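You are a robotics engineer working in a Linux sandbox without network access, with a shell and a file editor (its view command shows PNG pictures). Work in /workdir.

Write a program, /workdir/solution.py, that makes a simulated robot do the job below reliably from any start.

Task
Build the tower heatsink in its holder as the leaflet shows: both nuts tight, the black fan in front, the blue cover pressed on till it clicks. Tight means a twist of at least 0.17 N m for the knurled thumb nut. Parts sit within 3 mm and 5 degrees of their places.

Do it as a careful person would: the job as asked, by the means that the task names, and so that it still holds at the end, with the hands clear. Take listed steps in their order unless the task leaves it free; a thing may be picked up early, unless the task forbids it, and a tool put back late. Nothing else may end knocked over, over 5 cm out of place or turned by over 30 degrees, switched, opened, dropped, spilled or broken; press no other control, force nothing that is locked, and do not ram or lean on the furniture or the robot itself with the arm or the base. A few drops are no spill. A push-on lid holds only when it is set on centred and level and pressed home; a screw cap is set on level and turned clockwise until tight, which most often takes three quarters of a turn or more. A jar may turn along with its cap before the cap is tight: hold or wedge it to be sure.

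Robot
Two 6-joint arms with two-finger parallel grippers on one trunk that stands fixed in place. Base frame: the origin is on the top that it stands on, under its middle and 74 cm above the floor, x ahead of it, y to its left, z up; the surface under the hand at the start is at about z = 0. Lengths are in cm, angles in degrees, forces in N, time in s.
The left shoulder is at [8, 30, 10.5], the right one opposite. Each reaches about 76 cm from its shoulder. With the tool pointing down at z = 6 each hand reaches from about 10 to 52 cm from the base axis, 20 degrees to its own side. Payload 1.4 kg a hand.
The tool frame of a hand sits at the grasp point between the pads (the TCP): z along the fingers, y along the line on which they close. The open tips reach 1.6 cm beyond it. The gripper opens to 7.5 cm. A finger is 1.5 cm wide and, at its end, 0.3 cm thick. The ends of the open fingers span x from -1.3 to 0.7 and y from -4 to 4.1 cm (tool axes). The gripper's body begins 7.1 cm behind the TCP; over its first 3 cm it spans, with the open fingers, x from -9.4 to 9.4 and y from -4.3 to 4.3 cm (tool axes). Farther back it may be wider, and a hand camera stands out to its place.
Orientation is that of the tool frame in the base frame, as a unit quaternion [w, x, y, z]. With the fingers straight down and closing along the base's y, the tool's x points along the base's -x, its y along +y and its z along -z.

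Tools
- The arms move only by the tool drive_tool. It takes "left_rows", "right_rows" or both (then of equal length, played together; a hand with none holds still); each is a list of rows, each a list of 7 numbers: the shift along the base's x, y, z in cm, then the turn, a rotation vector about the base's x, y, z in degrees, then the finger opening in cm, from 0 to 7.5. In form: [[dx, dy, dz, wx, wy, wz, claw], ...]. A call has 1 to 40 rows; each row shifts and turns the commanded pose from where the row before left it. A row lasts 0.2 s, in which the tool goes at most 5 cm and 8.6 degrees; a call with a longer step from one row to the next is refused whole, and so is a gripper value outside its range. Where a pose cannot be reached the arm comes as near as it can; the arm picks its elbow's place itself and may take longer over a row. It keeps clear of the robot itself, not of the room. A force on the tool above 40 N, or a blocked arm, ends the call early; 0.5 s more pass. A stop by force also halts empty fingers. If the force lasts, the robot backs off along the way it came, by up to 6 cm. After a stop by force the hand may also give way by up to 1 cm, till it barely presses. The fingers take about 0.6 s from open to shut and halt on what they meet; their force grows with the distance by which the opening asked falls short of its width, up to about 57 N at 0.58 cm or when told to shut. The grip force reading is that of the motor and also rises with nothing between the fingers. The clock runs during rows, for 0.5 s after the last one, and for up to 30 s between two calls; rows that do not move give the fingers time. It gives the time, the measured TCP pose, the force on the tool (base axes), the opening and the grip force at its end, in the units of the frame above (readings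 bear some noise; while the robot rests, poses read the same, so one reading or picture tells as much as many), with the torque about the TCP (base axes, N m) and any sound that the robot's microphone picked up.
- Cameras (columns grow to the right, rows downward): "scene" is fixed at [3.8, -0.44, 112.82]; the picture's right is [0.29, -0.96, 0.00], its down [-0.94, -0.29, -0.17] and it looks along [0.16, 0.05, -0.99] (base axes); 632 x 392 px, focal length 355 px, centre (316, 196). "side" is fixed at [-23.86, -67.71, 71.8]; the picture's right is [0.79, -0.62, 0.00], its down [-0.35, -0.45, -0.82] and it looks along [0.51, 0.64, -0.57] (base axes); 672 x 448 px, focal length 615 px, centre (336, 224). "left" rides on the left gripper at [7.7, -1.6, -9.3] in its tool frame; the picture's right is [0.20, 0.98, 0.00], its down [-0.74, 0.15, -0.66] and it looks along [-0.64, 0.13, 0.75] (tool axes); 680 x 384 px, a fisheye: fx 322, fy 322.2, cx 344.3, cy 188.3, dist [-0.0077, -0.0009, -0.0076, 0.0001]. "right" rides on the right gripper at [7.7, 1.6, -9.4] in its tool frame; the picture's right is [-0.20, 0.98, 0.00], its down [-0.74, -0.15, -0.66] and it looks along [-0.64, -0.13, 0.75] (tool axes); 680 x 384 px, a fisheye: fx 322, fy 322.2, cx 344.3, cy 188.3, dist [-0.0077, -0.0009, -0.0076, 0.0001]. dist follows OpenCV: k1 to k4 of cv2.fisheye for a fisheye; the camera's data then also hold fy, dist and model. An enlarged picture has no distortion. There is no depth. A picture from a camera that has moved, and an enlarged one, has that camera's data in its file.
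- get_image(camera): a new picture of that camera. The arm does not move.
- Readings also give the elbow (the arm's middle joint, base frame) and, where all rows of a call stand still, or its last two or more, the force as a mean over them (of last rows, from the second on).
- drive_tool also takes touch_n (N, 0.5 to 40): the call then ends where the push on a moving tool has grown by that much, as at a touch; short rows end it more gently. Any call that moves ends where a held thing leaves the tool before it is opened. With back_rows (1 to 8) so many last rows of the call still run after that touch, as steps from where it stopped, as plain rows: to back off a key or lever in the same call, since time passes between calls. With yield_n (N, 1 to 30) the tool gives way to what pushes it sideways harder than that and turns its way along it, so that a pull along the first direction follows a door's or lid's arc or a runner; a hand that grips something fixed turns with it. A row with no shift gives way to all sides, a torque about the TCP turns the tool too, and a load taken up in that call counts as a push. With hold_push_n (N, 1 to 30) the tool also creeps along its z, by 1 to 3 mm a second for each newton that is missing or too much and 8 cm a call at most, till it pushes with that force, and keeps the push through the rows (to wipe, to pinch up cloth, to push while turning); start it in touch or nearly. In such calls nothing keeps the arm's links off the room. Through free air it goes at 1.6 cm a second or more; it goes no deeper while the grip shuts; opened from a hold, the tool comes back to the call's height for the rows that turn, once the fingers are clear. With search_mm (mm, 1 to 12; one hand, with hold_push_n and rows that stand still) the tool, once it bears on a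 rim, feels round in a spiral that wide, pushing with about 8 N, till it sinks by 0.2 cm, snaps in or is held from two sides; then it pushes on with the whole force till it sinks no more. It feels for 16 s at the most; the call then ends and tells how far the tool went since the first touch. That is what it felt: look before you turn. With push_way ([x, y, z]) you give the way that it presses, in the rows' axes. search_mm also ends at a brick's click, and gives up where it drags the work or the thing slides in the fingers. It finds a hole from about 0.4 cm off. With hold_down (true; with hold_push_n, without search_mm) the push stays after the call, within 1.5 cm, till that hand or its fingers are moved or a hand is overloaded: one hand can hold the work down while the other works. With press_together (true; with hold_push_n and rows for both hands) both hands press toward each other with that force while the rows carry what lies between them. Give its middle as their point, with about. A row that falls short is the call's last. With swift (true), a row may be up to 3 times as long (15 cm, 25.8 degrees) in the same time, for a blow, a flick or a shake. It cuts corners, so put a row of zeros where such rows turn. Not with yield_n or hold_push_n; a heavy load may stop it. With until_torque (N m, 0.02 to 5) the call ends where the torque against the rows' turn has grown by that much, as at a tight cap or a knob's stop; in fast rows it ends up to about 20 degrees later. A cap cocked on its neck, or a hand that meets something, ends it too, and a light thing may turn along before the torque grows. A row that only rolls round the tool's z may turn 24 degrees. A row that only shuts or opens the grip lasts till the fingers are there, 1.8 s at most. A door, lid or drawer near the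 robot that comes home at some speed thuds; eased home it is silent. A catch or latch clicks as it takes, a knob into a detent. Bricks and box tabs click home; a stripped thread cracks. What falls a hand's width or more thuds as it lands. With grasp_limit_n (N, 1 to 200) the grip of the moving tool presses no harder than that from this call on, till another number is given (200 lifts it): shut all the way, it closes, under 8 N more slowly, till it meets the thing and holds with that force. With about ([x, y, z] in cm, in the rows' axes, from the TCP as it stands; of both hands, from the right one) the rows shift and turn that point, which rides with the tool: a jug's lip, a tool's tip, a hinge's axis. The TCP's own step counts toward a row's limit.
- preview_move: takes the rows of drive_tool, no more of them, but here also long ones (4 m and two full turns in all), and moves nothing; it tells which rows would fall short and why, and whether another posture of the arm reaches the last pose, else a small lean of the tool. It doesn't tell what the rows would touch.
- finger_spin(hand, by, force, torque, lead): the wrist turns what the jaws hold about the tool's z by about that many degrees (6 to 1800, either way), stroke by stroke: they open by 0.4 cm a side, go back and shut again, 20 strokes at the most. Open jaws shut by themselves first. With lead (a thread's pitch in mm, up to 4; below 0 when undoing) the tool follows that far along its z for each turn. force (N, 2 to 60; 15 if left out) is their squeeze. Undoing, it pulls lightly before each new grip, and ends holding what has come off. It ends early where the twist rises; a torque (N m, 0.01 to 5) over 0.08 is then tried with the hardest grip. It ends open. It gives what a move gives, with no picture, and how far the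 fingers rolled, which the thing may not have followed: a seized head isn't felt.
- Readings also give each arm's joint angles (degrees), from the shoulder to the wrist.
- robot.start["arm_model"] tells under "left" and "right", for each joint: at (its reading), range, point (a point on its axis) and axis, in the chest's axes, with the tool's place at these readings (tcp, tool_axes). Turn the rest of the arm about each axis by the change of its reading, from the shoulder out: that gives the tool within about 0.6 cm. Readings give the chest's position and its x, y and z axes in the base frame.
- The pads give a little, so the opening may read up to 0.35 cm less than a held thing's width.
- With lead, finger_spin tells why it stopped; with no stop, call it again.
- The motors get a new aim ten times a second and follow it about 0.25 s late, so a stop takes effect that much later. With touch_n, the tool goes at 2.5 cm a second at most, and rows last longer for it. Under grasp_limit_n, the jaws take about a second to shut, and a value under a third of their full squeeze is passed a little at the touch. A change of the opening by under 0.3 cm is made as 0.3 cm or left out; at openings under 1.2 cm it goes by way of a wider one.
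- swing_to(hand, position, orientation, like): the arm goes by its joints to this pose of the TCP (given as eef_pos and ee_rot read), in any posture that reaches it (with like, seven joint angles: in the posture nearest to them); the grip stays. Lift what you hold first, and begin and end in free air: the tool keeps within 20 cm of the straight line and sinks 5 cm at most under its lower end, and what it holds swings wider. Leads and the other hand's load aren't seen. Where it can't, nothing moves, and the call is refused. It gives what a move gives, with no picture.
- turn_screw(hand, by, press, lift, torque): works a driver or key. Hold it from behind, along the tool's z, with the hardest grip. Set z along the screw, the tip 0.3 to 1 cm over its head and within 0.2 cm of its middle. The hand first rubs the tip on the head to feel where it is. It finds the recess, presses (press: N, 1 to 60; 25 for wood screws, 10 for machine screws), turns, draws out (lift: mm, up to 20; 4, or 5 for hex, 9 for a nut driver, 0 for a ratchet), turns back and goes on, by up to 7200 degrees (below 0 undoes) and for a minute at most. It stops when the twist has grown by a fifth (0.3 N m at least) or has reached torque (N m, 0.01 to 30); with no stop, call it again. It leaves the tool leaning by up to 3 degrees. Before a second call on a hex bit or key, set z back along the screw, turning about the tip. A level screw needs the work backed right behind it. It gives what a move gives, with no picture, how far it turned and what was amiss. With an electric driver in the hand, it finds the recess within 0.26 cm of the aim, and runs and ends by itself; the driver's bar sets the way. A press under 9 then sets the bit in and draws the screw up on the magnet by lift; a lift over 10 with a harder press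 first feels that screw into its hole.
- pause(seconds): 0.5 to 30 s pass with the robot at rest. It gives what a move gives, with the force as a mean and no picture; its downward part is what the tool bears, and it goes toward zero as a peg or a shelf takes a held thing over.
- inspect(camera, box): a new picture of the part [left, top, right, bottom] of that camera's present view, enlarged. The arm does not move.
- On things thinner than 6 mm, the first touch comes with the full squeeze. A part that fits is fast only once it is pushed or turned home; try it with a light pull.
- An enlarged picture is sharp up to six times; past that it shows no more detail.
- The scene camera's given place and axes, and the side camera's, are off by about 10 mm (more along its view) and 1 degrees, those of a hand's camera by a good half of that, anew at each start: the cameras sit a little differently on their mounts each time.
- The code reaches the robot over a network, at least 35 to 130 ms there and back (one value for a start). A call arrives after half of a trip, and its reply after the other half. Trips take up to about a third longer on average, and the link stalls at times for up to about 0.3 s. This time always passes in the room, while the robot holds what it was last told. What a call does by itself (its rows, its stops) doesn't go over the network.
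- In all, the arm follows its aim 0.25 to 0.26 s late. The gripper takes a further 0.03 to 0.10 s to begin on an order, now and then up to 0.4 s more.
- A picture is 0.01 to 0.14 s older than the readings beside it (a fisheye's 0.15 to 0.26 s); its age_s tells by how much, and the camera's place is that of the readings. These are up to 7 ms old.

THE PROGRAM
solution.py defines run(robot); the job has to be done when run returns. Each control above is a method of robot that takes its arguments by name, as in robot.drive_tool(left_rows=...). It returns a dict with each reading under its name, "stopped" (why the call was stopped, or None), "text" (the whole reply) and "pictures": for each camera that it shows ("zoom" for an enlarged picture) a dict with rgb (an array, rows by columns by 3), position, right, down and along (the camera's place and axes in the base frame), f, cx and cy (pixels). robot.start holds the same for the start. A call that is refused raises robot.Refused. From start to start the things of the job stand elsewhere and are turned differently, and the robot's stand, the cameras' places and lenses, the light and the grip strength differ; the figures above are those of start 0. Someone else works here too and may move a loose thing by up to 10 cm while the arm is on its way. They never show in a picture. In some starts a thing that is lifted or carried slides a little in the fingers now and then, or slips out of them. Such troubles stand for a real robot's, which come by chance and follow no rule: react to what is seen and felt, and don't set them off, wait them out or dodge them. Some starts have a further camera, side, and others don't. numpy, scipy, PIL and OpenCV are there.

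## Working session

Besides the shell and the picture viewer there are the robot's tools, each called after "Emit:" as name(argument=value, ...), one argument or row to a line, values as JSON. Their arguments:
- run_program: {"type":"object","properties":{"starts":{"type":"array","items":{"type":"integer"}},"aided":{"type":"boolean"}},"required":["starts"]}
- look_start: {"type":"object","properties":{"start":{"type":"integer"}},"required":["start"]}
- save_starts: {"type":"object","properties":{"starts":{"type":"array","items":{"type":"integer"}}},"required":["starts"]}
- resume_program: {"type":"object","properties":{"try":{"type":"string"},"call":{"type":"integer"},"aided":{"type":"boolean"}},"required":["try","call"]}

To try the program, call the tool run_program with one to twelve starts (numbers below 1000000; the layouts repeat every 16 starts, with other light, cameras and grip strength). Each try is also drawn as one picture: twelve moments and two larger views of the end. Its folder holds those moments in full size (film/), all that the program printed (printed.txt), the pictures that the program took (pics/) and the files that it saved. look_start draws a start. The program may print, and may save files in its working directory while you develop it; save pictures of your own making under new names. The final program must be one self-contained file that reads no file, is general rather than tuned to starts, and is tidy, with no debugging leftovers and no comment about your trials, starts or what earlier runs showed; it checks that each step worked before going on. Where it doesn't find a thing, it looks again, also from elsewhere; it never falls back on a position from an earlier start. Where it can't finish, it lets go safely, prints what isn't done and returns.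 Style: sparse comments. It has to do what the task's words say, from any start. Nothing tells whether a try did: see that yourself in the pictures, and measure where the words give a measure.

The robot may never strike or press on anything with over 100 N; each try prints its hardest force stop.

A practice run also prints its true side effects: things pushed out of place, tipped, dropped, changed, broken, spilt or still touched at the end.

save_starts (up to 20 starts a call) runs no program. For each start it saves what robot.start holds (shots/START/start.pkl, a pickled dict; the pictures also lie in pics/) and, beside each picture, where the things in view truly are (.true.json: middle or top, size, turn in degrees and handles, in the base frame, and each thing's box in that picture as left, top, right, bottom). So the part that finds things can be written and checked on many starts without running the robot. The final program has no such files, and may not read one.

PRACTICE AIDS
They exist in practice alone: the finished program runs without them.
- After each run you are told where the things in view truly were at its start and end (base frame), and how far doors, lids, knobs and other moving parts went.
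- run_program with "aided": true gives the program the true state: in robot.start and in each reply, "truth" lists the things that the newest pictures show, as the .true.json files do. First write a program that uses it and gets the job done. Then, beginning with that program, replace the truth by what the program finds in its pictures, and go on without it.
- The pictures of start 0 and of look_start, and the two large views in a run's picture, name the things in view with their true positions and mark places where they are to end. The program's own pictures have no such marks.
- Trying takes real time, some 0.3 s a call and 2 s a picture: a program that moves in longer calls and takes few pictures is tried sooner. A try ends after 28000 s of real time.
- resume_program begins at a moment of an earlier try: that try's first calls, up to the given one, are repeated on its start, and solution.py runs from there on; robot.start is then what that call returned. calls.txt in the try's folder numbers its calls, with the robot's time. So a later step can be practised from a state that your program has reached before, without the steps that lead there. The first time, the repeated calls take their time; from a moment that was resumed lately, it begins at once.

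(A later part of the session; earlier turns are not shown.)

```bash
cd /workdir; ls; wc -l src/*; cat build.sh; cat dd.sh; cat src/f_arm.py
```

```text
__pycache__
build.sh
d1.py
d2.py
d3.py
d4.py
d5.py
d6.py
d7.py
d8.py
d9.py
dd.sh
dev
dry.py
ed.py
final.py
last.sh
layouts.pkl
lg.sh
off.py
old
pics
runs
shots
solution.py
src
start0
tools.py
v
vt.py
vw.py
  104 src/a_geo.py
  142 src/b_shape.py
  191 src/c_parts.py
  191 src/d_fit.py
   62 src/e_chain.py
  309 src/f_arm.py
  160 src/g_find.py
  192 src/h_bench.py
  299 src/i_hands.py
  328 src/j_steps.py
 1978 total
#!/bin/sh
cd /workdir; cat src/[a-y]_*.py dev/draw.py dev/base.py "$@" > solution.py; python3 -m py_compile solution.py
#!/bin/sh
# dd.sh A B : two dry runs in parallel
cd /workdir; export OMP_NUM_THREADS=1 OPENBLAS_NUM_THREADS=1
python3 dry.py "$1" > /tmp/a.txt 2>&1 & python3 dry.py "$2" > /tmp/b.txt 2>&1; wait; cat /tmp/a.txt /tmp/b.txt | sed 's/Not done.*//; s/The heatsink is built./ok/' | awk '/^==/{printf "\n%s",$0;next} /^   cpu/{printf "%s",$0;next} {printf "\n%s",$0}'

# ---------------------------------------------------------------- an arm

class Trouble(Exception):
    """A step can't go on as planned."""


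class Dropped(Trouble):
    """The held part has left the fingers."""


class Lost(Exception):
    """There is no use in trying again."""


# How far an arm may be off its readings: joint zeros, sag, foot, tool, and a part that holds only nearby.
ERRORS = np.r_[2, 1.5, 1.5, 3, 3, 3, 0.7, 0.7, 0.7, 2.5, 2.5, 0.15, 0.5, 0.7, 1.5,
               0.1, 0.1, 0.1, 0.15, 0.15, 0.15, 0.06, 0.06, 0.06, 0.15, 0.15, 0.15]
NEARBY = slice(21, 27)
MOUNT = (0.45, 0.45, 0.9, 0.4, 0.4, 0.4)
JITTER = spread((0.03, 0.03, 0.03, 0.1, 0.1, 0.1))
OPEN, ROOM = 7.5, 3.0
FOLDED, SWEEP = np.array([-10, 100, 76]), np.array([1.5, 1.5, 1, 0.6, 0.5, 0.4])


class Arm:
    """Moves a hand in the room's frame, and learns from its camera how the readings differ from the truth."""

    def __init__(self, robot, side, obstacles):
        self.robot, self.side, self.obstacles = robot, side, obstacles
        self.chain = Chain(robot.start, side)
        self.errors, self.doubt = np.zeros(len(ERRORS)), np.diag(ERRORS ** 2)
        self.claw, self.other, self.snapped = OPEN, None, False
        self.held = self.grasp = self.grip = self.first_grip = None
        self.take_in(robot.start)
        self.learnt_at = self.aim = self.q
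        self.mount = self.told_mount = inv(self.read) @ View(robot.start["pictures"][side]).told

    def take_in(self, reply):
        w, *v = reply[self.side + "_ee_rot"]
        self.read = pose(reply[self.side + "_eef_pos"], Rotation.from_quat([*v, w]).as_rotvec(degrees=True))
        self.q = self.chain.solve(self.read[None], np.array(reply[self.side + "_joint angles"])[JOINTS])[0][0]
        self.opening = reply[self.side + "_opening"]
        self.torque = np.array(reply[self.side + "_ft_torque"])
        self.force = np.array(reply.get(self.side + "_mean force", reply[self.side + "_wrist_force"]))

    # -------- the model

    def model(self, q):
        """True tool poses for motor angles, their slopes against the errors, and the joints' places."""
        T, points, axes = self.chain.forward(np.add(q, self.errors[:6]))
        n, tcp, R = len(T), T[:, None, :3, 3], T[:, :3, :3]
        joints = np.concatenate([np.radians(np.cross(axes, tcp - points)), axes], 2).swapaxes(1, 2)
        weight = (np.cross(carry(T, [(-3, 0, -9)]) - points, -Z) * axes).sum(2) / [1, 30, 30, 15, 1, 1]
        foot, tool = np.tile(np.eye(6), (n, 1, 1)), np.zeros((n, 6, 6))
        foot[:, :3, 3:] = np.radians(np.cross(np.eye(3), tcp - points[:, :1])).swapaxes(1, 2)
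        tool[:, :3, :3] = tool[:, 3:, 3:] = R
        slopes = np.concatenate([joints, (joints * weight[:, None])[:, :, 1:4], foot, tool,
                                 np.broadcast_to(np.eye(6), (n, 6, 6))], 2)
        return nudge(T, slopes[:, :, 6:] @ self.errors[6:]), slopes, points + self.errors[9:12]

    @property
    def T(self):
        return self.model(self.q)[0][0]

    @property
    def load(self):
        return self.T @ self.grip

    def solve(self, T, seed=None):
        """Motor angles for true poses, and the degrees they keep from their limits (below 0: out of reach)."""
        T = np.reshape(T, (-1, 4, 4))
        q = self.chain.guess(T) if seed is None else np.broadcast_to(seed, (len(T), 6))
        for _ in range(3):
            rest = self.model(q)[1][:, :, 6:] @ self.errors[6:]
            q, reached = self.chain.solve(nudge(T, -rest), q + self.errors[:6])
            q = q - self.errors[:6]
        return q, np.where(reached, self.chain.room(q), -99)

    # -------- the camera

    def fit_mount(self):
        """Finds where the camera truly sits, from the fingers at two openings."""
        camera, shots = Body(None, self.mount, spread(MOUNT, self.mount)), []
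        for opening in (OPEN, 2.5):
            self.jaws(opening)
            view = View(self.robot.get_image(camera=self.side)["pictures"][self.side], camera)
            shots.append(([view], Body(make_fingers(round(self.opening, 2)), np.eye(4))))
            self.told_mount = inv(self.read) @ view.told
        self.jaws(OPEN)
        share = fit_widely(*shots[0], camera, reach=0.5)
        camera.expect(camera.T, camera.rest + spread((0.05, 0.05, 0.05, 0.1, 0.1, 0.1)))
        fit(*shots[1][:1], [shots[1][1]], 0.15)
        if min(share, agreement(*shots[1])) < 0.55:
            return False
        self.mount = camera.T
        return True

    def camera(self):
        fade = np.exp(-norm(self.q - self.learnt_at) / 40)
        self.learnt_at = self.q
        self.errors[NEARBY] *= fade
        self.doubt[NEARBY] *= fade
        self.doubt[:, NEARBY] *= fade
        self.doubt[NEARBY, NEARBY] += np.diag(ERRORS[NEARBY] ** 2) * (1 - fade ** 2)
        (T,), (slopes,), _ = self.model(self.q)
        A = lever(T[:3, :3] @ self.mount[:3, 3])
        self.slopes = A @ slopes
        return Body(None, T @ self.mount, self.slopes @ self.doubt @ self.slopes.T + A @ JITTER @ A.T)

    def learn(self, camera):
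        gain = self.doubt @ self.slopes.T @ np.linalg.inv(camera.doubt)
        self.errors += gain @ gap(camera.T, camera.prior)
        self.doubt -= gain @ (camera.doubt - camera.rest) @ gain.T

    def look(self):
        view = View(self.robot.get_image(camera=self.side)["pictures"][self.side])
        self.q = self.chain.solve((view.told @ inv(self.told_mount))[None], self.q)[0][0]
        view.camera, view.screens = self.camera(), [(make_fingers(round(self.opening, 1)), inv(self.mount))]
        return [view]

    def zoom(self, views, points):
        """Adds an enlarged view of the points."""
        wide = views[0]
        u = np.clip(wide.project(points), 0, wide.size)
        half = np.clip(np.ptp(u, axis=0).max() / 2 + 12, 70, wide.size[1] / 2)
        middle = np.clip((u.min(0) + u.max(0)) / 2, half, wide.size - half)
        box = [int(v) for v in (*(middle - half), *(middle + half))]
        views.append(View(self.robot.inspect(camera=self.side, box=box)["pictures"]["zoom"], wide.camera))
        views[-1].screens = wide.screens

    # -------- keeping clear

    def balls(self, q, opening=None):
        T, _, points = self.model(q)
        balls = hand_balls(round(self.opening if opening is None else opening, 1), round(self.mount[1, 3], 1))
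        if self.held:
            balls = np.vstack([balls, carry(self.grip, self.held.shape.skin) @ np.eye(3, 4)])
        links = [points[:, k] + share * (points[:, k + 1] - points[:, k])
                 for k, shares in ((3, (1,)), (2, (1, 0.75, 0.5, 0.25)), (1, (1, 0.75, 0.5))) for share in shares]
        radii = np.r_[balls[:, 3], 4.5, 4.5, 5, 6, 6, 5, 5, 5]
        return np.concatenate([carry(T, balls[:, :3]), np.stack(links, 1)], 1), radii

    def clearance(self, q, opening=None, spare=(), other=True):
        """For each posture, the distance of the arm and its load from all else, up to 3 cm."""
        P, radii = self.balls(q, opening)
        gaps = [norm(P[:, :-8] - P[:, k, None]) - radii[:-8] - radii[k] for k in (-3, -2, -1)]
        P, radii = P[:, :-2], radii[:-2]
        gaps += [body.gaps(P, radii) for body in self.obstacles() if body is not self.held and body not in spare]
        if other:
            (centres,), sizes = self.other.balls(self.other.q)
            keep = (sizes > 0) | (np.arange(len(sizes)) % 6 == 0)
            gaps += [norm(P - centre) - radii - size - 1 for centre, size in zip(centres[keep], sizes[keep])
                     if norm(P[:, 0] - centre).min() < 25 or size > 4]
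        return np.minimum(np.min([g.min(1) for g in gaps], 0), 3)

    def between(self, a, b, pace):
        """Postures from a to b, at most pace cm and twice as many degrees apart."""
        steps = np.diff(self.chain.forward(np.linspace(a, b, 9))[0], axis=0)
        length = max(norm(steps[:, :3, 3]).max(), np.degrees(norm(steps[:, :3, :3]).max()) / 2)
        return np.linspace(a, b, int(8 * length / pace) + 2)[1:]

    def way_out(self, q):
        """A posture near q that has more room, on a way that is no tighter than q itself."""
        T, start = self.model(q)[0][0], self.clearance(q)[0]
        if start > 1.8:
            return q
        ways = unit([-T[:3, 2], *(way for way in lattice((-1, 1), (-1, 1), (0, 2), 3) if way.any())])
        far, room = self.solve([pose(9 * way) @ T for way in ways], q)
        far = np.where(room[:, None] > -99, far, q)
        postures = np.linspace(q, far, 19, axis=1)
        clear = self.clearance(postures.reshape(-1, 6)).reshape(len(ways), -1)
        clear = np.minimum(clear, self.chain.room(postures) + start)
        dip = np.minimum(np.minimum.accumulate(clear, 1) - min(start, 1.0), 0)
        merit = np.minimum(clear, 2.3) + 6 * dip - 0.03 * np.arange(19)
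        return postures.reshape(-1, 6)[merit.argmax()]

    def route(self, start, goal, margin=2.2):
        """Postures on a free way between two others; near its ends the way may be as tight as they are."""
        ends = np.array([start, goal])
        places, slack = self.model(ends)[0], self.clearance(ends)

        def advance(a, b):
            """The posture b if the way to it is free, else one half way to where it isn't."""
            q = self.between(a, b, 1.2)
            for k in range(0, len(q), 20):
                away = [gap(self.model(q[k:k + 20])[0], T) for T in places]
                need = [0.75 * s - 0.1 + 0.1 * margin * (norm(d[:, :3]) + norm(d[:, 3:]) / 6) for s, d in zip(slack, away)]
                blocked = self.clearance(q[k:k + 20]) < np.minimum(np.min(need, 0), margin)
                if blocked.any():
                    return a + (b - a) * (k + blocked.argmax()) / len(q) / 2
            return b

        def grow(tree, target):
            path = min(tree, key=lambda p: norm((p[-1] - target) * SWEEP))
            tree.append([*path, advance(path[-1], target)])
            return tree[-1]

        def straighten(path):
            k = next(k for k in range(len(path) - 1, 0, -1) if k == 1 or advance(path[0], path[k]) is path[k])
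            return [path[k]] + (straighten(path[k:]) if k + 1 < len(path) else [])

        if advance(start, goal) is goal:
            return [goal]
        chance, stages = np.random.default_rng(0), np.linspace(start, goal, 3)[[1, 0, 2]]
        targets = [q + share * np.r_[0, FOLDED - q[1:4], 0, 0] for share in (0.2, 0.4, 0.7, 1) for q in stages]
        targets += [chance.choice(targets) + chance.normal(size=6) * chance.uniform(5, 30) for _ in range(60)]
        trees = [[start]], [[goal]]
        for target in (q for q in targets if self.chain.room(q) > ROOM and q[2] < 150):
            for order in SIDES:
                here, there = trees[::order]
                first = grow(here, target)
                second = grow(there, first[-1])
                if second[-1] is first[-1]:
                    return straighten((first + second[-2::-1])[::order])
        if margin > 0.7:
            return self.route(start, goal, margin / 1.8)
        raise Trouble(f"the {self.side} arm finds no free way")

    # -------- moving

    def drive(self, steps, claws=None, **options):
        """Plays steps of the commanded pose; tells why they were stopped, if they were."""
        rows = np.c_[steps, np.broadcast_to(self.claw if claws is None else claws, len(steps))].tolist()
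        for k in range(0, len(rows), 40):
            reply = self.robot.drive_tool(**{self.side + "_rows": rows[k:k + 40]}, **options)
            self.claw = rows[k:k + 40][-1][6]
            self.snapped |= "snap" in str(reply.get("heard"))
            self.take_in(reply)
            if self.held and self.opening < self.grasp.width - 1:
                self.aim = self.q
                raise Dropped(f"the {self.held.name} slipped out of the fingers")
            if reply["stopped"]:
                return reply["stopped"]
        return None

    def follow(self, q, claws=None, **options):
        T = self.chain.forward(np.vstack([self.aim, q, q[-1], q[-1]]))[0]
        claws = None if claws is None else np.r_[claws, claws[-1], claws[-1]]
        stopped = self.drive(gap(T[1:], T[:-1]).round(6), claws, **options)
        self.aim = self.q if stopped else q[-1]
        return stopped

    def travel(self, stops):
        """Moves through postures, the slower the tighter it is."""
        q = np.vstack([self.between(a, b, 0.5) for a, b in zip([self.aim, *stops], stops)])
        clear = minimum_filter1d(self.clearance(q), 7)
        clock = np.cumsum(0.5 / np.clip(1.3 * clear, 0.6, 2.5 if self.held else 3.8))
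        ticks = np.linspace(0, clock[-1], int(clock[-1]) + 2)[1:]
        if self.follow(np.transpose([np.interp(ticks, clock, angles) for angles in q.T])):
            raise Trouble(f"the {self.side} arm met something on its way")

    def swing(self, goal):
        direct = self.between(self.q, goal, 0.5)
        if len(direct) < 30 and self.clearance(direct).min() > min(*self.clearance([self.q, goal]), 1.5) - 0.1:
            return self.travel([goal])
        leave, enter = self.way_out(self.q), self.way_out(goal)
        stops = [leave, *self.route(leave, enter)]
        if self.clearance(goal)[0] > 1.0:
            return self.travel([*stops, goal])
        self.travel(stops)
        self.settle(self.model(enter)[0][0], 0.2, 2)
        return self.travel([goal])

    def go(self, T, within=0.15):
        (q,), (room,) = self.solve(T)
        if room < 0.5:
            raise Trouble(f"the {self.side} arm can't reach its goal")
        self.swing(q)
        self.settle(T, within)
        if norm(gap(T, self.T)[:3]) > within + 0.7:
            self.aim = self.q
            raise Trouble(f"the {self.side} arm is held up")

    def line(self, T, pace=1.0, **options):
        now = self.model(self.aim)[0][0]
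        way = gap(T, now)
        count = int(max(norm(way[:3]), norm(way[3:]) / 3) / pace) + 1
        q, room = self.solve(nudge(now, np.linspace(0, way, count + 1)[1:]), self.q)
        if room.min() < -5:
            raise Trouble(f"the {self.side} arm can't reach its goal")
        return self.follow(q, **options)

    def settle(self, T, within=0.1, tries=5):
        """The arm comes to rest a little off its aim, by chance, so small misses are mended only in part."""
        if norm(gap(T, self.model(self.aim)[0][0])) > 0.03:
            self.line(T)
        before = np.inf
        for _ in range(tries):
            miss = gap(T, self.T) * [1, 1, 0.6, 0.12, 0.12, 0.12]
            size = max(norm(miss[:3]), norm(miss[3:]))
            if size < within or size > max(0.8 * before, 0.22):
                return
            before = size
            self.aim = self.aim + np.clip(2.5 * size, 0.4, 0.9) * (self.q - self.aim)
            self.line(T)

    def alight(self, T, within=0.1):
        """Brings the load to T from above; the joints' friction then stays as it is on the way further down."""
        for k in range(4):
            if k:
                self.aim = self.aim + 0.7 * (self.q - self.aim)
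            self.line(raised(T, 0.5) @ inv(self.grip), 0.3)
            self.line(T @ inv(self.grip), 0.2)
            if norm(gap(T, self.load)[:3] * [1, 1, 0.6]) < within:
                return

    def jaws(self, opening, **options):
        self.drive(np.zeros((2, 6)), opening, **options)
```

```bash
cd /workdir; cat src/a_geo.py src/b_shape.py src/c_parts.py src/e_chain.py
```

```text
"""Builds the tower heatsink. Lengths are in cm, angles in degrees, poses are 4x4 matrices."""
import functools
import itertools

import cv2
import numpy as np
from scipy.ndimage import minimum_filter1d
from scipy.spatial.transform import Rotation

X, Y, Z = np.eye(3)


# ---------------------------------------------------------------- poses

def pose(p=(0, 0, 0), turn=(0, 0, 0)):
    T = np.eye(4)
    T[:3, :3] = cv2.Rodrigues(np.radians(np.asarray(turn, float)))[0]
    T[:3, 3] = p
    return T


def flat(x, y, z=0.0, yaw=0.0):
    return pose((x, y, z), (0, 0, yaw))


def inv(T):
    return np.linalg.inv(T)


def carry(T, P):
    P = np.asarray(P, float) @ T[..., :3, :3].swapaxes(-1, -2)
    return P + (T[:3, 3] if T.ndim == 2 else T[:, None, :3, 3])


def turn_of(R):
    return Rotation.from_matrix(R[..., :3, :3]).as_rotvec(degrees=True)


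def gap(A, B):
    """Shift and turn, in world axes, that take pose B to pose A."""
    turn = turn_of(A[..., :3, :3] @ B[..., :3, :3].swapaxes(-1, -2))
    return np.concatenate([A[..., :3, 3] - B[..., :3, 3], turn], -1)


def nudge(T, d):
    d = np.array(d, float)
    out = np.broadcast_to(T, np.broadcast_shapes(T.shape, d.shape[:-1] + (4, 4))).copy()
    out[..., :3, :3] = Rotation.from_rotvec(d[..., 3:], degrees=True).as_matrix() @ out[..., :3, :3]
    out[..., :3, 3] += d[..., :3]
    return out


def raised(T, height):
    return pose((0, 0, height)) @ T


def tool_at(p, yaw=0.0, pitch=0.0):
    """Fingers down with the camera toward -x, leant by pitch toward the camera, then turned by yaw."""
    return flat(*p, yaw) @ pose(turn=(0, -pitch, 0)) @ np.diag([-1.0, 1, -1, 1])


def spread(slack, axes=None):
    """Covariance of a pose that may be off by slack along and about the given axes."""
    R = np.eye(6) if axes is None else np.kron(np.eye(2), axes[:3, :3])
    return R @ np.diag(np.square(slack) + 1e-8) @ R.T


def lever(offset):
    """Maps a pose's shift and turn to those of a point that rides with it at the offset."""
    A = np.eye(6)
    A[:3, 3:] = np.radians(np.cross(np.eye(3), offset)).T
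    return A


def yaw_of(T):
    return np.degrees(np.arctan2(T[1, 0] - T[0, 1], T[0, 0] + T[1, 1]))


def tilt_of(T):
    return np.degrees(np.arccos(np.clip(T[2, 2], -1, 1)))


def wrap(angle, period=360):
    return (angle + period / 2) % period - period / 2


def norm(v):
    return np.linalg.norm(v, axis=-1)


def unit(v):
    v = np.asarray(v, float)
    return v / (norm(v)[..., None] + 1e-12)


def across(axis):
    a = unit(np.cross(axis, X if abs(axis[0]) < 0.8 else Y))
    return a, np.cross(axis, a)


def lattice(x, y, z, n=5):
    return np.array(list(itertools.product(*(np.linspace(*span, n) if np.ndim(span) else [span] for span in (x, y, z)))))


# ---------------------------------------------------------------- shapes

class Shape:
    """A union of convex solids, with the lines that it shows to a camera."""

    def __init__(self, spacing=0.2):
        self.spacing, self.creases = spacing, 0.7
        self.solids, self.lines, self.rods, self.corners = [], [], [], []

    def count(self, length):
        return max(2, int(length / self.spacing + 0.37))

    def line(self, a, b, n1=Z, n2=None, weight=1.0):
        """An edge between faces with the normals n1 and n2, or a line drawn on the face n1."""
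        a, b = np.array(a, float), np.array(b, float)
        n = self.count(norm(b - a))
        P = a + np.outer((np.arange(n) + 0.5) / n, b - a)
        self.add(P, unit(b - a), n1, n1 if n2 is None else n2, weight)

    def add(self, P, tangent, n1, n2, weight):
        parts = [np.broadcast_to(v, P.shape) for v in (P, tangent, n1, n2)]
        self.lines.append(np.column_stack(parts + [np.full(len(P), weight)]))

    def outline(self, corners, normal=Z, weight=1.0):
        for a, b in zip(corners, np.roll(corners, 1, 0)):
            self.line(a, b, normal, weight=weight)

    def circle(self, centre, r, normal=Z, rim=False, weight=1.0):
        a, b = across(normal)
        n = max(12, self.count(2 * np.pi * r))
        t = np.arange(n) * 2 * np.pi / n
        out = np.outer(np.cos(t), a) + np.outer(np.sin(t), b)
        self.add(np.array(centre) + r * out, np.cross(normal, out), normal, out if rim else normal, weight)

    def solid(self, planes, weight=1.0):
        planes = np.array(planes, float)
        planes /= norm(planes[:, :3])[:, None]
        self.solids.append(planes)
        A, d = planes[:, :3], planes[:, 3]
        trios = np.array(list(itertools.combinations(range(len(A)), 3)))
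        trios = trios[abs(np.linalg.det(A[trios])) > 1e-3]
        corners = np.linalg.solve(A[trios], d[trios][..., None])[..., 0]
        self.corners.append(corners[(corners @ A.T < d + 1e-6).all(1)])
        for i, j in itertools.combinations(range(len(A)) if weight else (), 2):
            t = np.cross(A[i], A[j])
            if norm(t) < 0.1:
                continue
            p = np.linalg.solve([A[i], A[j], t], [d[i], d[j], 0])
            t = unit(t)
            rate, room = A @ t, d - A @ p
            if (room[abs(rate) < 1e-6] < -1e-6).any():
                continue
            lo = (room[rate < -1e-6] / rate[rate < -1e-6]).max()
            hi = (room[rate > 1e-6] / rate[rate > 1e-6]).min()
            if hi - lo > 0.33:
                self.line(p + lo * t, p + hi * t, A[i], A[j], weight)

    def box(self, x, y, z, top=(0, 0), corner=0.0, weight=1.0):
        """top: bevels of the upper edges that face x and y; corner: bevel of the upright edges."""
        spans = [sorted(v) for v in (x, y, z)]
        faces = [[np.r_[-axis, -lo], np.r_[axis, hi]] for axis, (lo, hi) in zip((X, Y, Z), spans)]
        planes = [f for pair in faces for f in pair]
        for side, cut in zip(faces, top):
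            planes += [f + faces[2][1] - [0, 0, 0, cut] for f in side if cut]
        planes += [f + g - [0, 0, 0, corner] for f in faces[0] for g in faces[1] if corner]
        self.solid(planes, weight)

    def rod(self, a, b, ra, rb=None, ends=(False, False), weight=1.0):
        a, b, rb = np.array(a, float), np.array(b, float), ra if rb is None else rb
        axis, length = unit(b - a), norm(b - a)
        u, v = across(axis)
        planes = [np.r_[-axis, -axis @ a], np.r_[axis, axis @ b]]
        for t in np.arange(8) * np.pi / 4:
            n = u * np.cos(t) + v * np.sin(t) + axis * 0.92 * (ra - rb) / length
            planes.append(np.r_[n, n @ a + 0.92 * ra])
        self.solid(planes, 0)
        if weight:
            n = self.count(length)
            t = (np.arange(n) + 0.5) / n
            slope = np.full(n, (ra - rb) / length)
            self.rods.append(np.c_[a + np.outer(t, b - a), np.tile(axis, (n, 1)), ra + t * (rb - ra), slope,
                                   np.full(n, weight)])
        for shown, centre, r, normal in zip(ends, (a, b), (ra, rb), (-axis, axis)):
            if shown:
                self.circle(centre, r, normal, rim=True, weight=weight)

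    def done(self):
        self.lines = np.vstack(self.lines + [np.zeros((0, 13))])
        self.rods = np.vstack(self.rods + [np.zeros((0, 9))])
        self.planes = np.vstack(self.solids)
        self.starts = np.cumsum([0] + [len(s) for s in self.solids[:-1]])
        corners = np.vstack(self.corners)
        self.low, self.high = corners.min(0), corners.max(0)
        self.frame = np.array(list(itertools.product(*zip(self.low, self.high))))
        skin = np.vstack([corners, self.lines[:, :3], self.rods[:, :3]])
        self.skin = skin[np.unique(np.floor(skin / 0.9), axis=0, return_index=True)[1]]
        return self

    def edges(self, eye):
        """Points, tangents and weights of all lines; those turned away from the eye weigh nothing."""
        L = self.lines
        ray = unit(eye - L[:, :3])
        f1, f2 = (ray * L[:, 6:9]).sum(1), (ray * L[:, 9:12]).sum(1)
        bend = (L[:, 6:9] * L[:, 9:12]).sum(1)
        front = np.minimum(f1, f2)
        crease = self.creases * ((bend < 0.5) & (front > 0))
        weight = np.where(f1 * f2 < 0, 1.0, np.where(bend > 0.99, front > 0.15, crease))
        points, tangents, weights = [L[:, :3]], [L[:, 3:6]], [weight * L[:, 12]]
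        centre, axis, r, slope, w = self.rods[:, :3], self.rods[:, 3:6], *self.rods[:, 6:].T
        ray = eye - centre
        height = (ray * axis).sum(1)
        ray = ray - height[:, None] * axis
        cos = (r - slope * height) / (norm(ray) + 1e-9)
        for side in (1, -1):
            sin = side * np.sqrt(np.clip(1 - cos ** 2, 0, 1))
            out = cos[:, None] * unit(ray) + sin[:, None] * np.cross(axis, unit(ray))
            points.append(centre + r[:, None] * out)
            tangents.append(unit(axis - slope[:, None] * out))
            weights.append(w * (abs(cos) < 0.95))
        return np.vstack(points), np.vstack(tangents), np.concatenate(weights)

    def hides(self, eye, P, grow=-0.012):
        A, d = self.planes[:, :3], self.planes[:, 3] + grow
        room = (d - A @ eye).astype(np.float32)
        rate = ((P - eye) @ A.T).astype(np.float32)
        rate[abs(rate) < 1e-9] = 1e-9
        t = room / rate
        enter = np.maximum.reduceat(np.where(rate < 0, t, 0), self.starts, 1)
        leave = np.minimum.reduceat(np.where(rate > 0, np.minimum(t, 1), 1), self.starts, 1)
        return (np.maximum(enter, 0) < leave).any(1)

    def distance(self, P, within):
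        """A lower bound of each point's distance from the shape; it is tight only within the given distances."""
        out = norm(np.maximum(np.maximum(self.low - P, P - self.high), 0))
        near = out < within
        if near.any():
            over = P[near] @ self.planes[:, :3].T - self.planes[:, 3]
            over = np.maximum.reduceat(over, self.starts, 1).min(1)
            out[near] = np.where(over < 0, over, np.maximum(over, out[near]))
        return out


# ---------------------------------------------------------------- the parts
# Each has its origin under its middle and the holder's axes when in place: x from front to back, z up.

SIDES = (-1, 1)
PLATE, COMB_TOP, PITCH, STUD_X, LEG_Y = 0.8, 4.8, 1.5, 4.2, 2.9
PIPE_R, PIPE_H, RACK_PLATE, RACK_PITCH = 0.395, 12.5, 0.7, 4.0
PACK_H, NUT_H, NUT_R, STUD_H, FAN_X = 2.0, 1.25, 1.08, 3.1, 3.34
TIP = 1.4


def make_holder():
    s = Shape()
    s.box((-7.5, 7.5), (-7, 7), (0.1, PLATE), (0.12, 0.12))
    s.outline([(-7.2, -3, PLATE), (-6.1, -3, PLATE), (-6.1, 3, PLATE), (-7.2, 3, PLATE)], weight=1.5)
    bevel = (0.23, 0.23)
    for i in SIDES:
        for j in SIDES:
            s.circle((i * 6.8, j * 6.3, PLATE + 0.17), 0.335)
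            for a, b in ((0.42, 1.08), (1.92, 2.575)):
                s.box((j * a, j * b), (i * 2.195, i * 3.34), (PLATE, COMB_TOP), bevel, weight=0.5)
        s.box((-2.575, 2.575), (i * 3.34, i * 4), (PLATE, COMB_TOP), bevel, weight=0.5)
        s.box((i * 5.23, i * 5.79), (-1.1, 1.1), (PLATE, 1.37), (0.21, 0.21), weight=0.5)
        s.box((-2, 2), (i * 1.835, i * 2.4), (PLATE, 1.2), (0.21, 0.21), weight=0.3)
    return s.done()


def make_rack():
    s = Shape()
    s.box((-6, 6), (-5.1, 5.1), (0, RACK_PLATE), (0.12, 0.12))
    for i in SIDES:
        for j in SIDES:
            s.circle((i * 5.3, j * 4.4, RACK_PLATE + 0.17), 0.335, weight=2)
            for x in (-RACK_PITCH, 0, RACK_PITCH):
                s.box((x + j * 0.45, x + j * 1.05), (i * 2.2, i * 3.34), (RACK_PLATE, 4.7), (0.23, 0.23), weight=0)
        s.box((-5.05, 5.05), (i * 3.34, i * 4), (RACK_PLATE, 4.7), (0.23, 0.23), weight=0.2)
    return s.done()


def make_base():
    s = Shape(0.15)
    s.box((-2.6, 2.6), (-1.79, 1.79), (0, 0.5))
    for i in SIDES:
        s.box((i * 2.6, i * 5.18), (-1.19, 1.19), (0, 0.39))
        for a, b in ((0.425, 1.075), (1.925, 2.6)):
            s.box((i * a, i * b), (-1.79, 1.79), (0.5, 1.1), (0.17, 0.17), weight=0.5)
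        s.rod((i * STUD_X, 0, 0.39), (i * STUD_X, 0, 1.37), 0.69, ends=(False, True))
        s.rod((i * STUD_X, 0, 1.37), (i * STUD_X, 0, STUD_H - 0.17), 0.245, weight=1.5)
        s.rod((i * STUD_X, 0, STUD_H - 0.17), (i * STUD_X, 0, STUD_H), 0.245, 0.15, ends=(False, True))
    return s.done()


def make_pipe():
    s = Shape()
    for i in SIDES:
        s.rod((0, i * LEG_Y, PIPE_R + 1), (0, i * LEG_Y, PIPE_H - 1), PIPE_R)
        s.rod((0, i * LEG_Y, PIPE_H - 1), (0, i * LEG_Y, PIPE_H), PIPE_R, 0.1, weight=3)
        arc = [(0, i * (LEG_Y - 1 + np.sin(t)), PIPE_R + 1 - np.cos(t)) for t in np.linspace(0, np.pi / 2, 4)]
        for a, b in zip(arc, arc[1:]):
            s.rod(a, b, PIPE_R)
    s.rod((0, 1 - LEG_Y, PIPE_R), (0, LEG_Y - 1, PIPE_R), PIPE_R)
    return s.done()


def make_bar():
    s = Shape(0.15)
    s.box((-5.3, 5.3), (-1.4, 1.4), (0, 0.8), corner=0.4)
    s.box((-2.2, 2.2), (-1.32, 1.32), (0.8, 1.8), weight=0.4)
    for i in SIDES:
        s.circle((i * STUD_X, 0, 0.8), 0.29, weight=2)
    return s.done()


def make_nut():
    s = Shape(0.08)
    s.rod((0, 0, 0.25), (0, 0, NUT_H), NUT_R, ends=(True, True))
    s.rod((0, 0, 0), (0, 0, 0.25), 0.8, ends=(True, False))
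    s.circle((0, 0, NUT_H), 0.28, weight=2)
    return s.done()


def make_pack():
    s = Shape(0.15)
    s.box((-2.6, 2.6), (-3.85, 3.85), (0, PACK_H), weight=0)
    end = [(2.6, 4.2), (2.14, 4.2), (2.14, 3.85), (1.66, 3.85), (1.66, 4.2)]
    end = [(-x, y) for x, y in end] + end[::-1]
    for i in SIDES:
        for x in ((-2.6, -2.14), (-1.66, 1.66), (2.14, 2.6)):
            s.box(x, (i * 3.85, i * 4.2), (0, PACK_H), weight=0)
        for x in (-PITCH, 0, PITCH):
            s.circle((x, i * LEG_Y, PACK_H), 0.412, weight=1.5)
        for j in SIDES:
            s.line((i * 2.6, j * 4.2, 0), (i * 2.6, j * 4.2, PACK_H), i * X, j * Y, 0.5)
    ring = np.array([(i * x, i * y) for i in SIDES for x, y in end])
    for a, b in zip(ring, np.roll(ring, -1, 0)):
        out = unit([a[1] - b[1], b[0] - a[0], 0])
        s.line((*a, PACK_H), (*b, PACK_H), Z, out)
        if norm(a - b) > 1:
            s.line((*a, 0), (*b, 0), -Z, out, 0.4)
    return s.done()


def make_fan():
    s = Shape()
    bevels = [(0, i, j, 3.6 + 7.96 * (j > 0)) for i in SIDES for j in SIDES]
    faces = [(-1, 0, 0, 1.81), (1, 0, 0, 0.7), (0, -1, 0, 3.96), (0, 1, 0, 3.96), (0, 0, -1, 0), (0, 0, 1, 7.96)]
    s.solid(faces + bevels)
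    for i, x in zip(SIDES, (-1.81, 0.7)):
        s.box((-0.15, 1.8), (i * 4.24, i * 4.48), (0, 8))
        s.box((-0.15, 0.7), (i * 3.96, i * 4.24), (0, 7.96), weight=0)
        s.box((0.7, 1.82), (i * 3.74, i * 4.45), (8, 8.25))
        s.box((1.26, 1.62), (i * 3.9, i * 4.24), (0.06, 8), weight=0.5)
        s.circle((x, 0, 3.98), 3.675, i * X, weight=0.6)
        for y, z in itertools.product((-3.42, 3.42), repeat=2):
            s.circle((x, y, 3.98 + z), 0.225, i * X, weight=1.5)
    return s.done()


def make_cover():
    s = Shape(0.15)
    s.box((-2.4, 2.4), (-3.59, 3.59), (0, 1.08), corner=0.22)
    s.box((-2.3, 2.3), (-3.5, 3.5), (1.08, 1.165), weight=0)
    s.box((-2.39, 2.39), (-3.59, 3.59), (1.165, 1.4), (0.05, 0.05), corner=0.15)
    return s.done()


def make_leaflet():
    s = Shape(0.6)
    up, out = np.array([0.447, 0, 0.894]), np.array([-0.894, 0, 0.447])
    s.solid([(*out, 0), (*-out, 0.3), (*up, 29.7), (*-up, 0), (*Y, 21), (*-Y, 21)], 0)
    s.outline([-21 * Y, 21 * Y, 21 * Y + 29.7 * up, -21 * Y + 29.7 * up], out)
    return s.done()


def make_block(x, y, z):
    s = Shape(1.0)
    s.box(x, y, z)
    return s.done()


# Sections of a finger in tool axes: z, x of the flat and of the curved side, y of the inner and outer face.
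FINGER = np.array([(TIP, 0.62, -0.45, 0, 0.29), (1.1, 0.62, -0.76, 0, 0.36), (0.1, 0.63, -1.67, 0.01, 0.52),
                   (-1.4, 0.65, -3.0, 0.09, 0.78), (-2.9, 0.67, -4.29, 0.17, 1.39), (-4.4, 0.69, -5.83, 0.3, 2.0),
                   (-5.1, 0.7, -7.2, 0.37, 2.27)])


def finger_sections(opening, side):
    return np.array([[(x, side * (opening / 2 + y), z) for x, y in ((xf, yi), (xf, yo), (xc, yo), (xc, yi))]
                     for z, xf, xc, yi, yo in FINGER])


@functools.cache
def make_fingers(opening):
    s = Shape(0.15)
    for side in SIDES:
        sections = finger_sections(opening, side)
        for a, b in zip(sections, sections[1:]):
            normals = unit(np.cross(np.roll(a, -1, 0) - a, b - a))
            normals *= np.sign((normals * (a - (a + b).mean(0) / 2)).sum(1))[:, None]
            s.solid([(*Z, a[0, 2]), (*-Z, -b[0, 2]), *np.c_[normals, (normals * a).sum(1)]], 0)
            for j in range(4):
                s.line(a[j], b[j], normals[j], normals[j - 1])
                if a[0, 2] == TIP:
                    s.line(a[j], a[(j + 1) % 4], Z, normals[j])
        s.box((-9, 0.7), (side * (opening / 2 + 0.3), side * (opening / 2 + 2.7)), (-7, -5.1), weight=0)
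    s.box((-9, 0.8), (-4.7, 4.7), (-9.2, -6.3), weight=0)
    s.creases = 0
    return s.done()


@functools.cache
def hand_balls(opening, camera_y):
    """Balls (x, y, z, r) in tool axes that stand for the hand."""
    balls = []
    for side in SIDES:
        sections = finger_sections(opening, side)
        foot = sections[-1] + [[0, 0, -1.6], [0, 0.4 * side, -1.6], [-1.9, 0.4 * side, -1.6], [-1.9, 0, -1.6]]
        sections = np.vstack([sections, foot[None]])
        for section in np.vstack([sections, (sections[2:] + sections[1:-1]) / 2]):
            for share in np.linspace(0, 1, int(np.ptp(section[:, 0]) / 1.1) + 2):
                balls += [(*p, 0) for p in share * section[:2] + (1 - share) * section[:1:-1]]
    balls += [(x, y, -8.0, 1.1) for x in (-0.3, -2.9, -5.5, -8) for y in np.linspace(-3.7, 3.7, 6)]
    balls += [(-4.4, 0, z, 3.1) for z in (-11, -14, -17)] + [(-8.2, 0, -10.3, 1.8)]
    balls += [(x, camera_y * (x + 4.4) / 13.6, -11.8, 0.7) for x in np.arange(-1, 8, 1.2)]
    return np.array(balls + [(9.2, camera_y * 1.15, -11.1, 2.0)])


SHAPES = dict(holder=make_holder(), rack=make_rack(), base=make_base(), pipe=make_pipe(), bar=make_bar(),
              nut=make_nut(), pack=make_pack(), fan=make_fan(), cover=make_cover(), leaflet=make_leaflet(),
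              carton=make_block((-17, 17), (-9, 9), (0, 9)))


# ---------------------------------------------------------------- kinematics

JOINTS = [0, 1, 3, 4, 5, 6]


def spin(axis, angles):
    K = np.cross(np.eye(3), axis)
    a = np.radians(angles)[:, None, None]
    return np.eye(3) + np.sin(a) * K + (1 - np.cos(a)) * K @ K


class Chain:
    """An arm's geometry; every method takes rows of six joint angles or a stack of poses."""

    def __init__(self, start, side):
        model, chest = start["arm_model"][side], np.array(start["chest position"])
        self.at, self.range, points, axes = (np.array(model[k])[JOINTS] for k in ("at", "range", "point", "axis"))
        self.points, self.axes = points + chest, unit(axes)
        self.tool = pose(model["tcp"] + chest, turn_of(np.array(model["tool_axes"]).T))

    def forward(self, q):
        """The tool's poses, and each joint's point and axis."""
        q = np.atleast_2d(q)
        R, t = np.tile(np.eye(3), (len(q), 1, 1)), np.zeros((len(q), 3))
        points, axes = [], []
        for point, axis, angles in zip(self.points, self.axes, (q - self.at).T):
            points.append(R @ point + t)
            axes.append(R @ axis)
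            R = R @ spin(axis, angles)
            t = points[-1] - R @ point
        T = np.tile(np.eye(4), (len(q), 1, 1))
        T[:, :3, :3], T[:, :3, 3] = R, t
        return T @ self.tool, np.stack(points, 1), np.stack(axes, 1)

    def guess(self, T):
        wrist = T @ inv(self.tool) @ np.r_[self.points[5], 1]
        start, out = self.points[5] - self.points[0], wrist[:, :3] - self.points[0]
        swing = np.degrees(np.arctan2(out[:, 1], out[:, 0]) - np.arctan2(start[1], start[0]))
        q = np.tile([0, 35, 75, 60, 90, 0.0], (len(T), 1))
        q[:, 0] = self.at[0] + swing * self.axes[0, 2]
        now, _, axes = self.forward(q)
        a, b = now[:, :3, 1], T[:, :3, 1]
        q[:, 5] = np.degrees(np.arctan2((np.cross(a, b) * axes[:, 5]).sum(1), (a * b).sum(1)))
        return q

    def solve(self, T, seed):
        """Joint angles for the poses, and whether they reach them."""
        q = np.broadcast_to(seed, (len(T), 6)).copy()
        busy = np.arange(len(T))
        for _ in range(25):
            now, points, axes = self.forward(q[busy])
            miss = gap(T[busy], now) * np.repeat([1, np.radians(20)], 3)
            J = np.concatenate([np.cross(axes, now[:, None, :3, 3] - points), 20 * axes], 2)
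            step = np.degrees(np.linalg.solve(J @ J.swapaxes(1, 2) + 0.2 * np.eye(6), J @ miss[..., None])[..., 0])
            q[busy] += step * np.minimum(1, 20 / (abs(step).max(1, keepdims=True) + 1e-9))
            busy = busy[norm(miss) > 0.01]
            if not len(busy):
                break
        return q, ~np.isin(np.arange(len(T)), busy)

    def room(self, q):
        return np.minimum(q - self.range[:, 0], self.range[:, 1] - q).min(-1)
```

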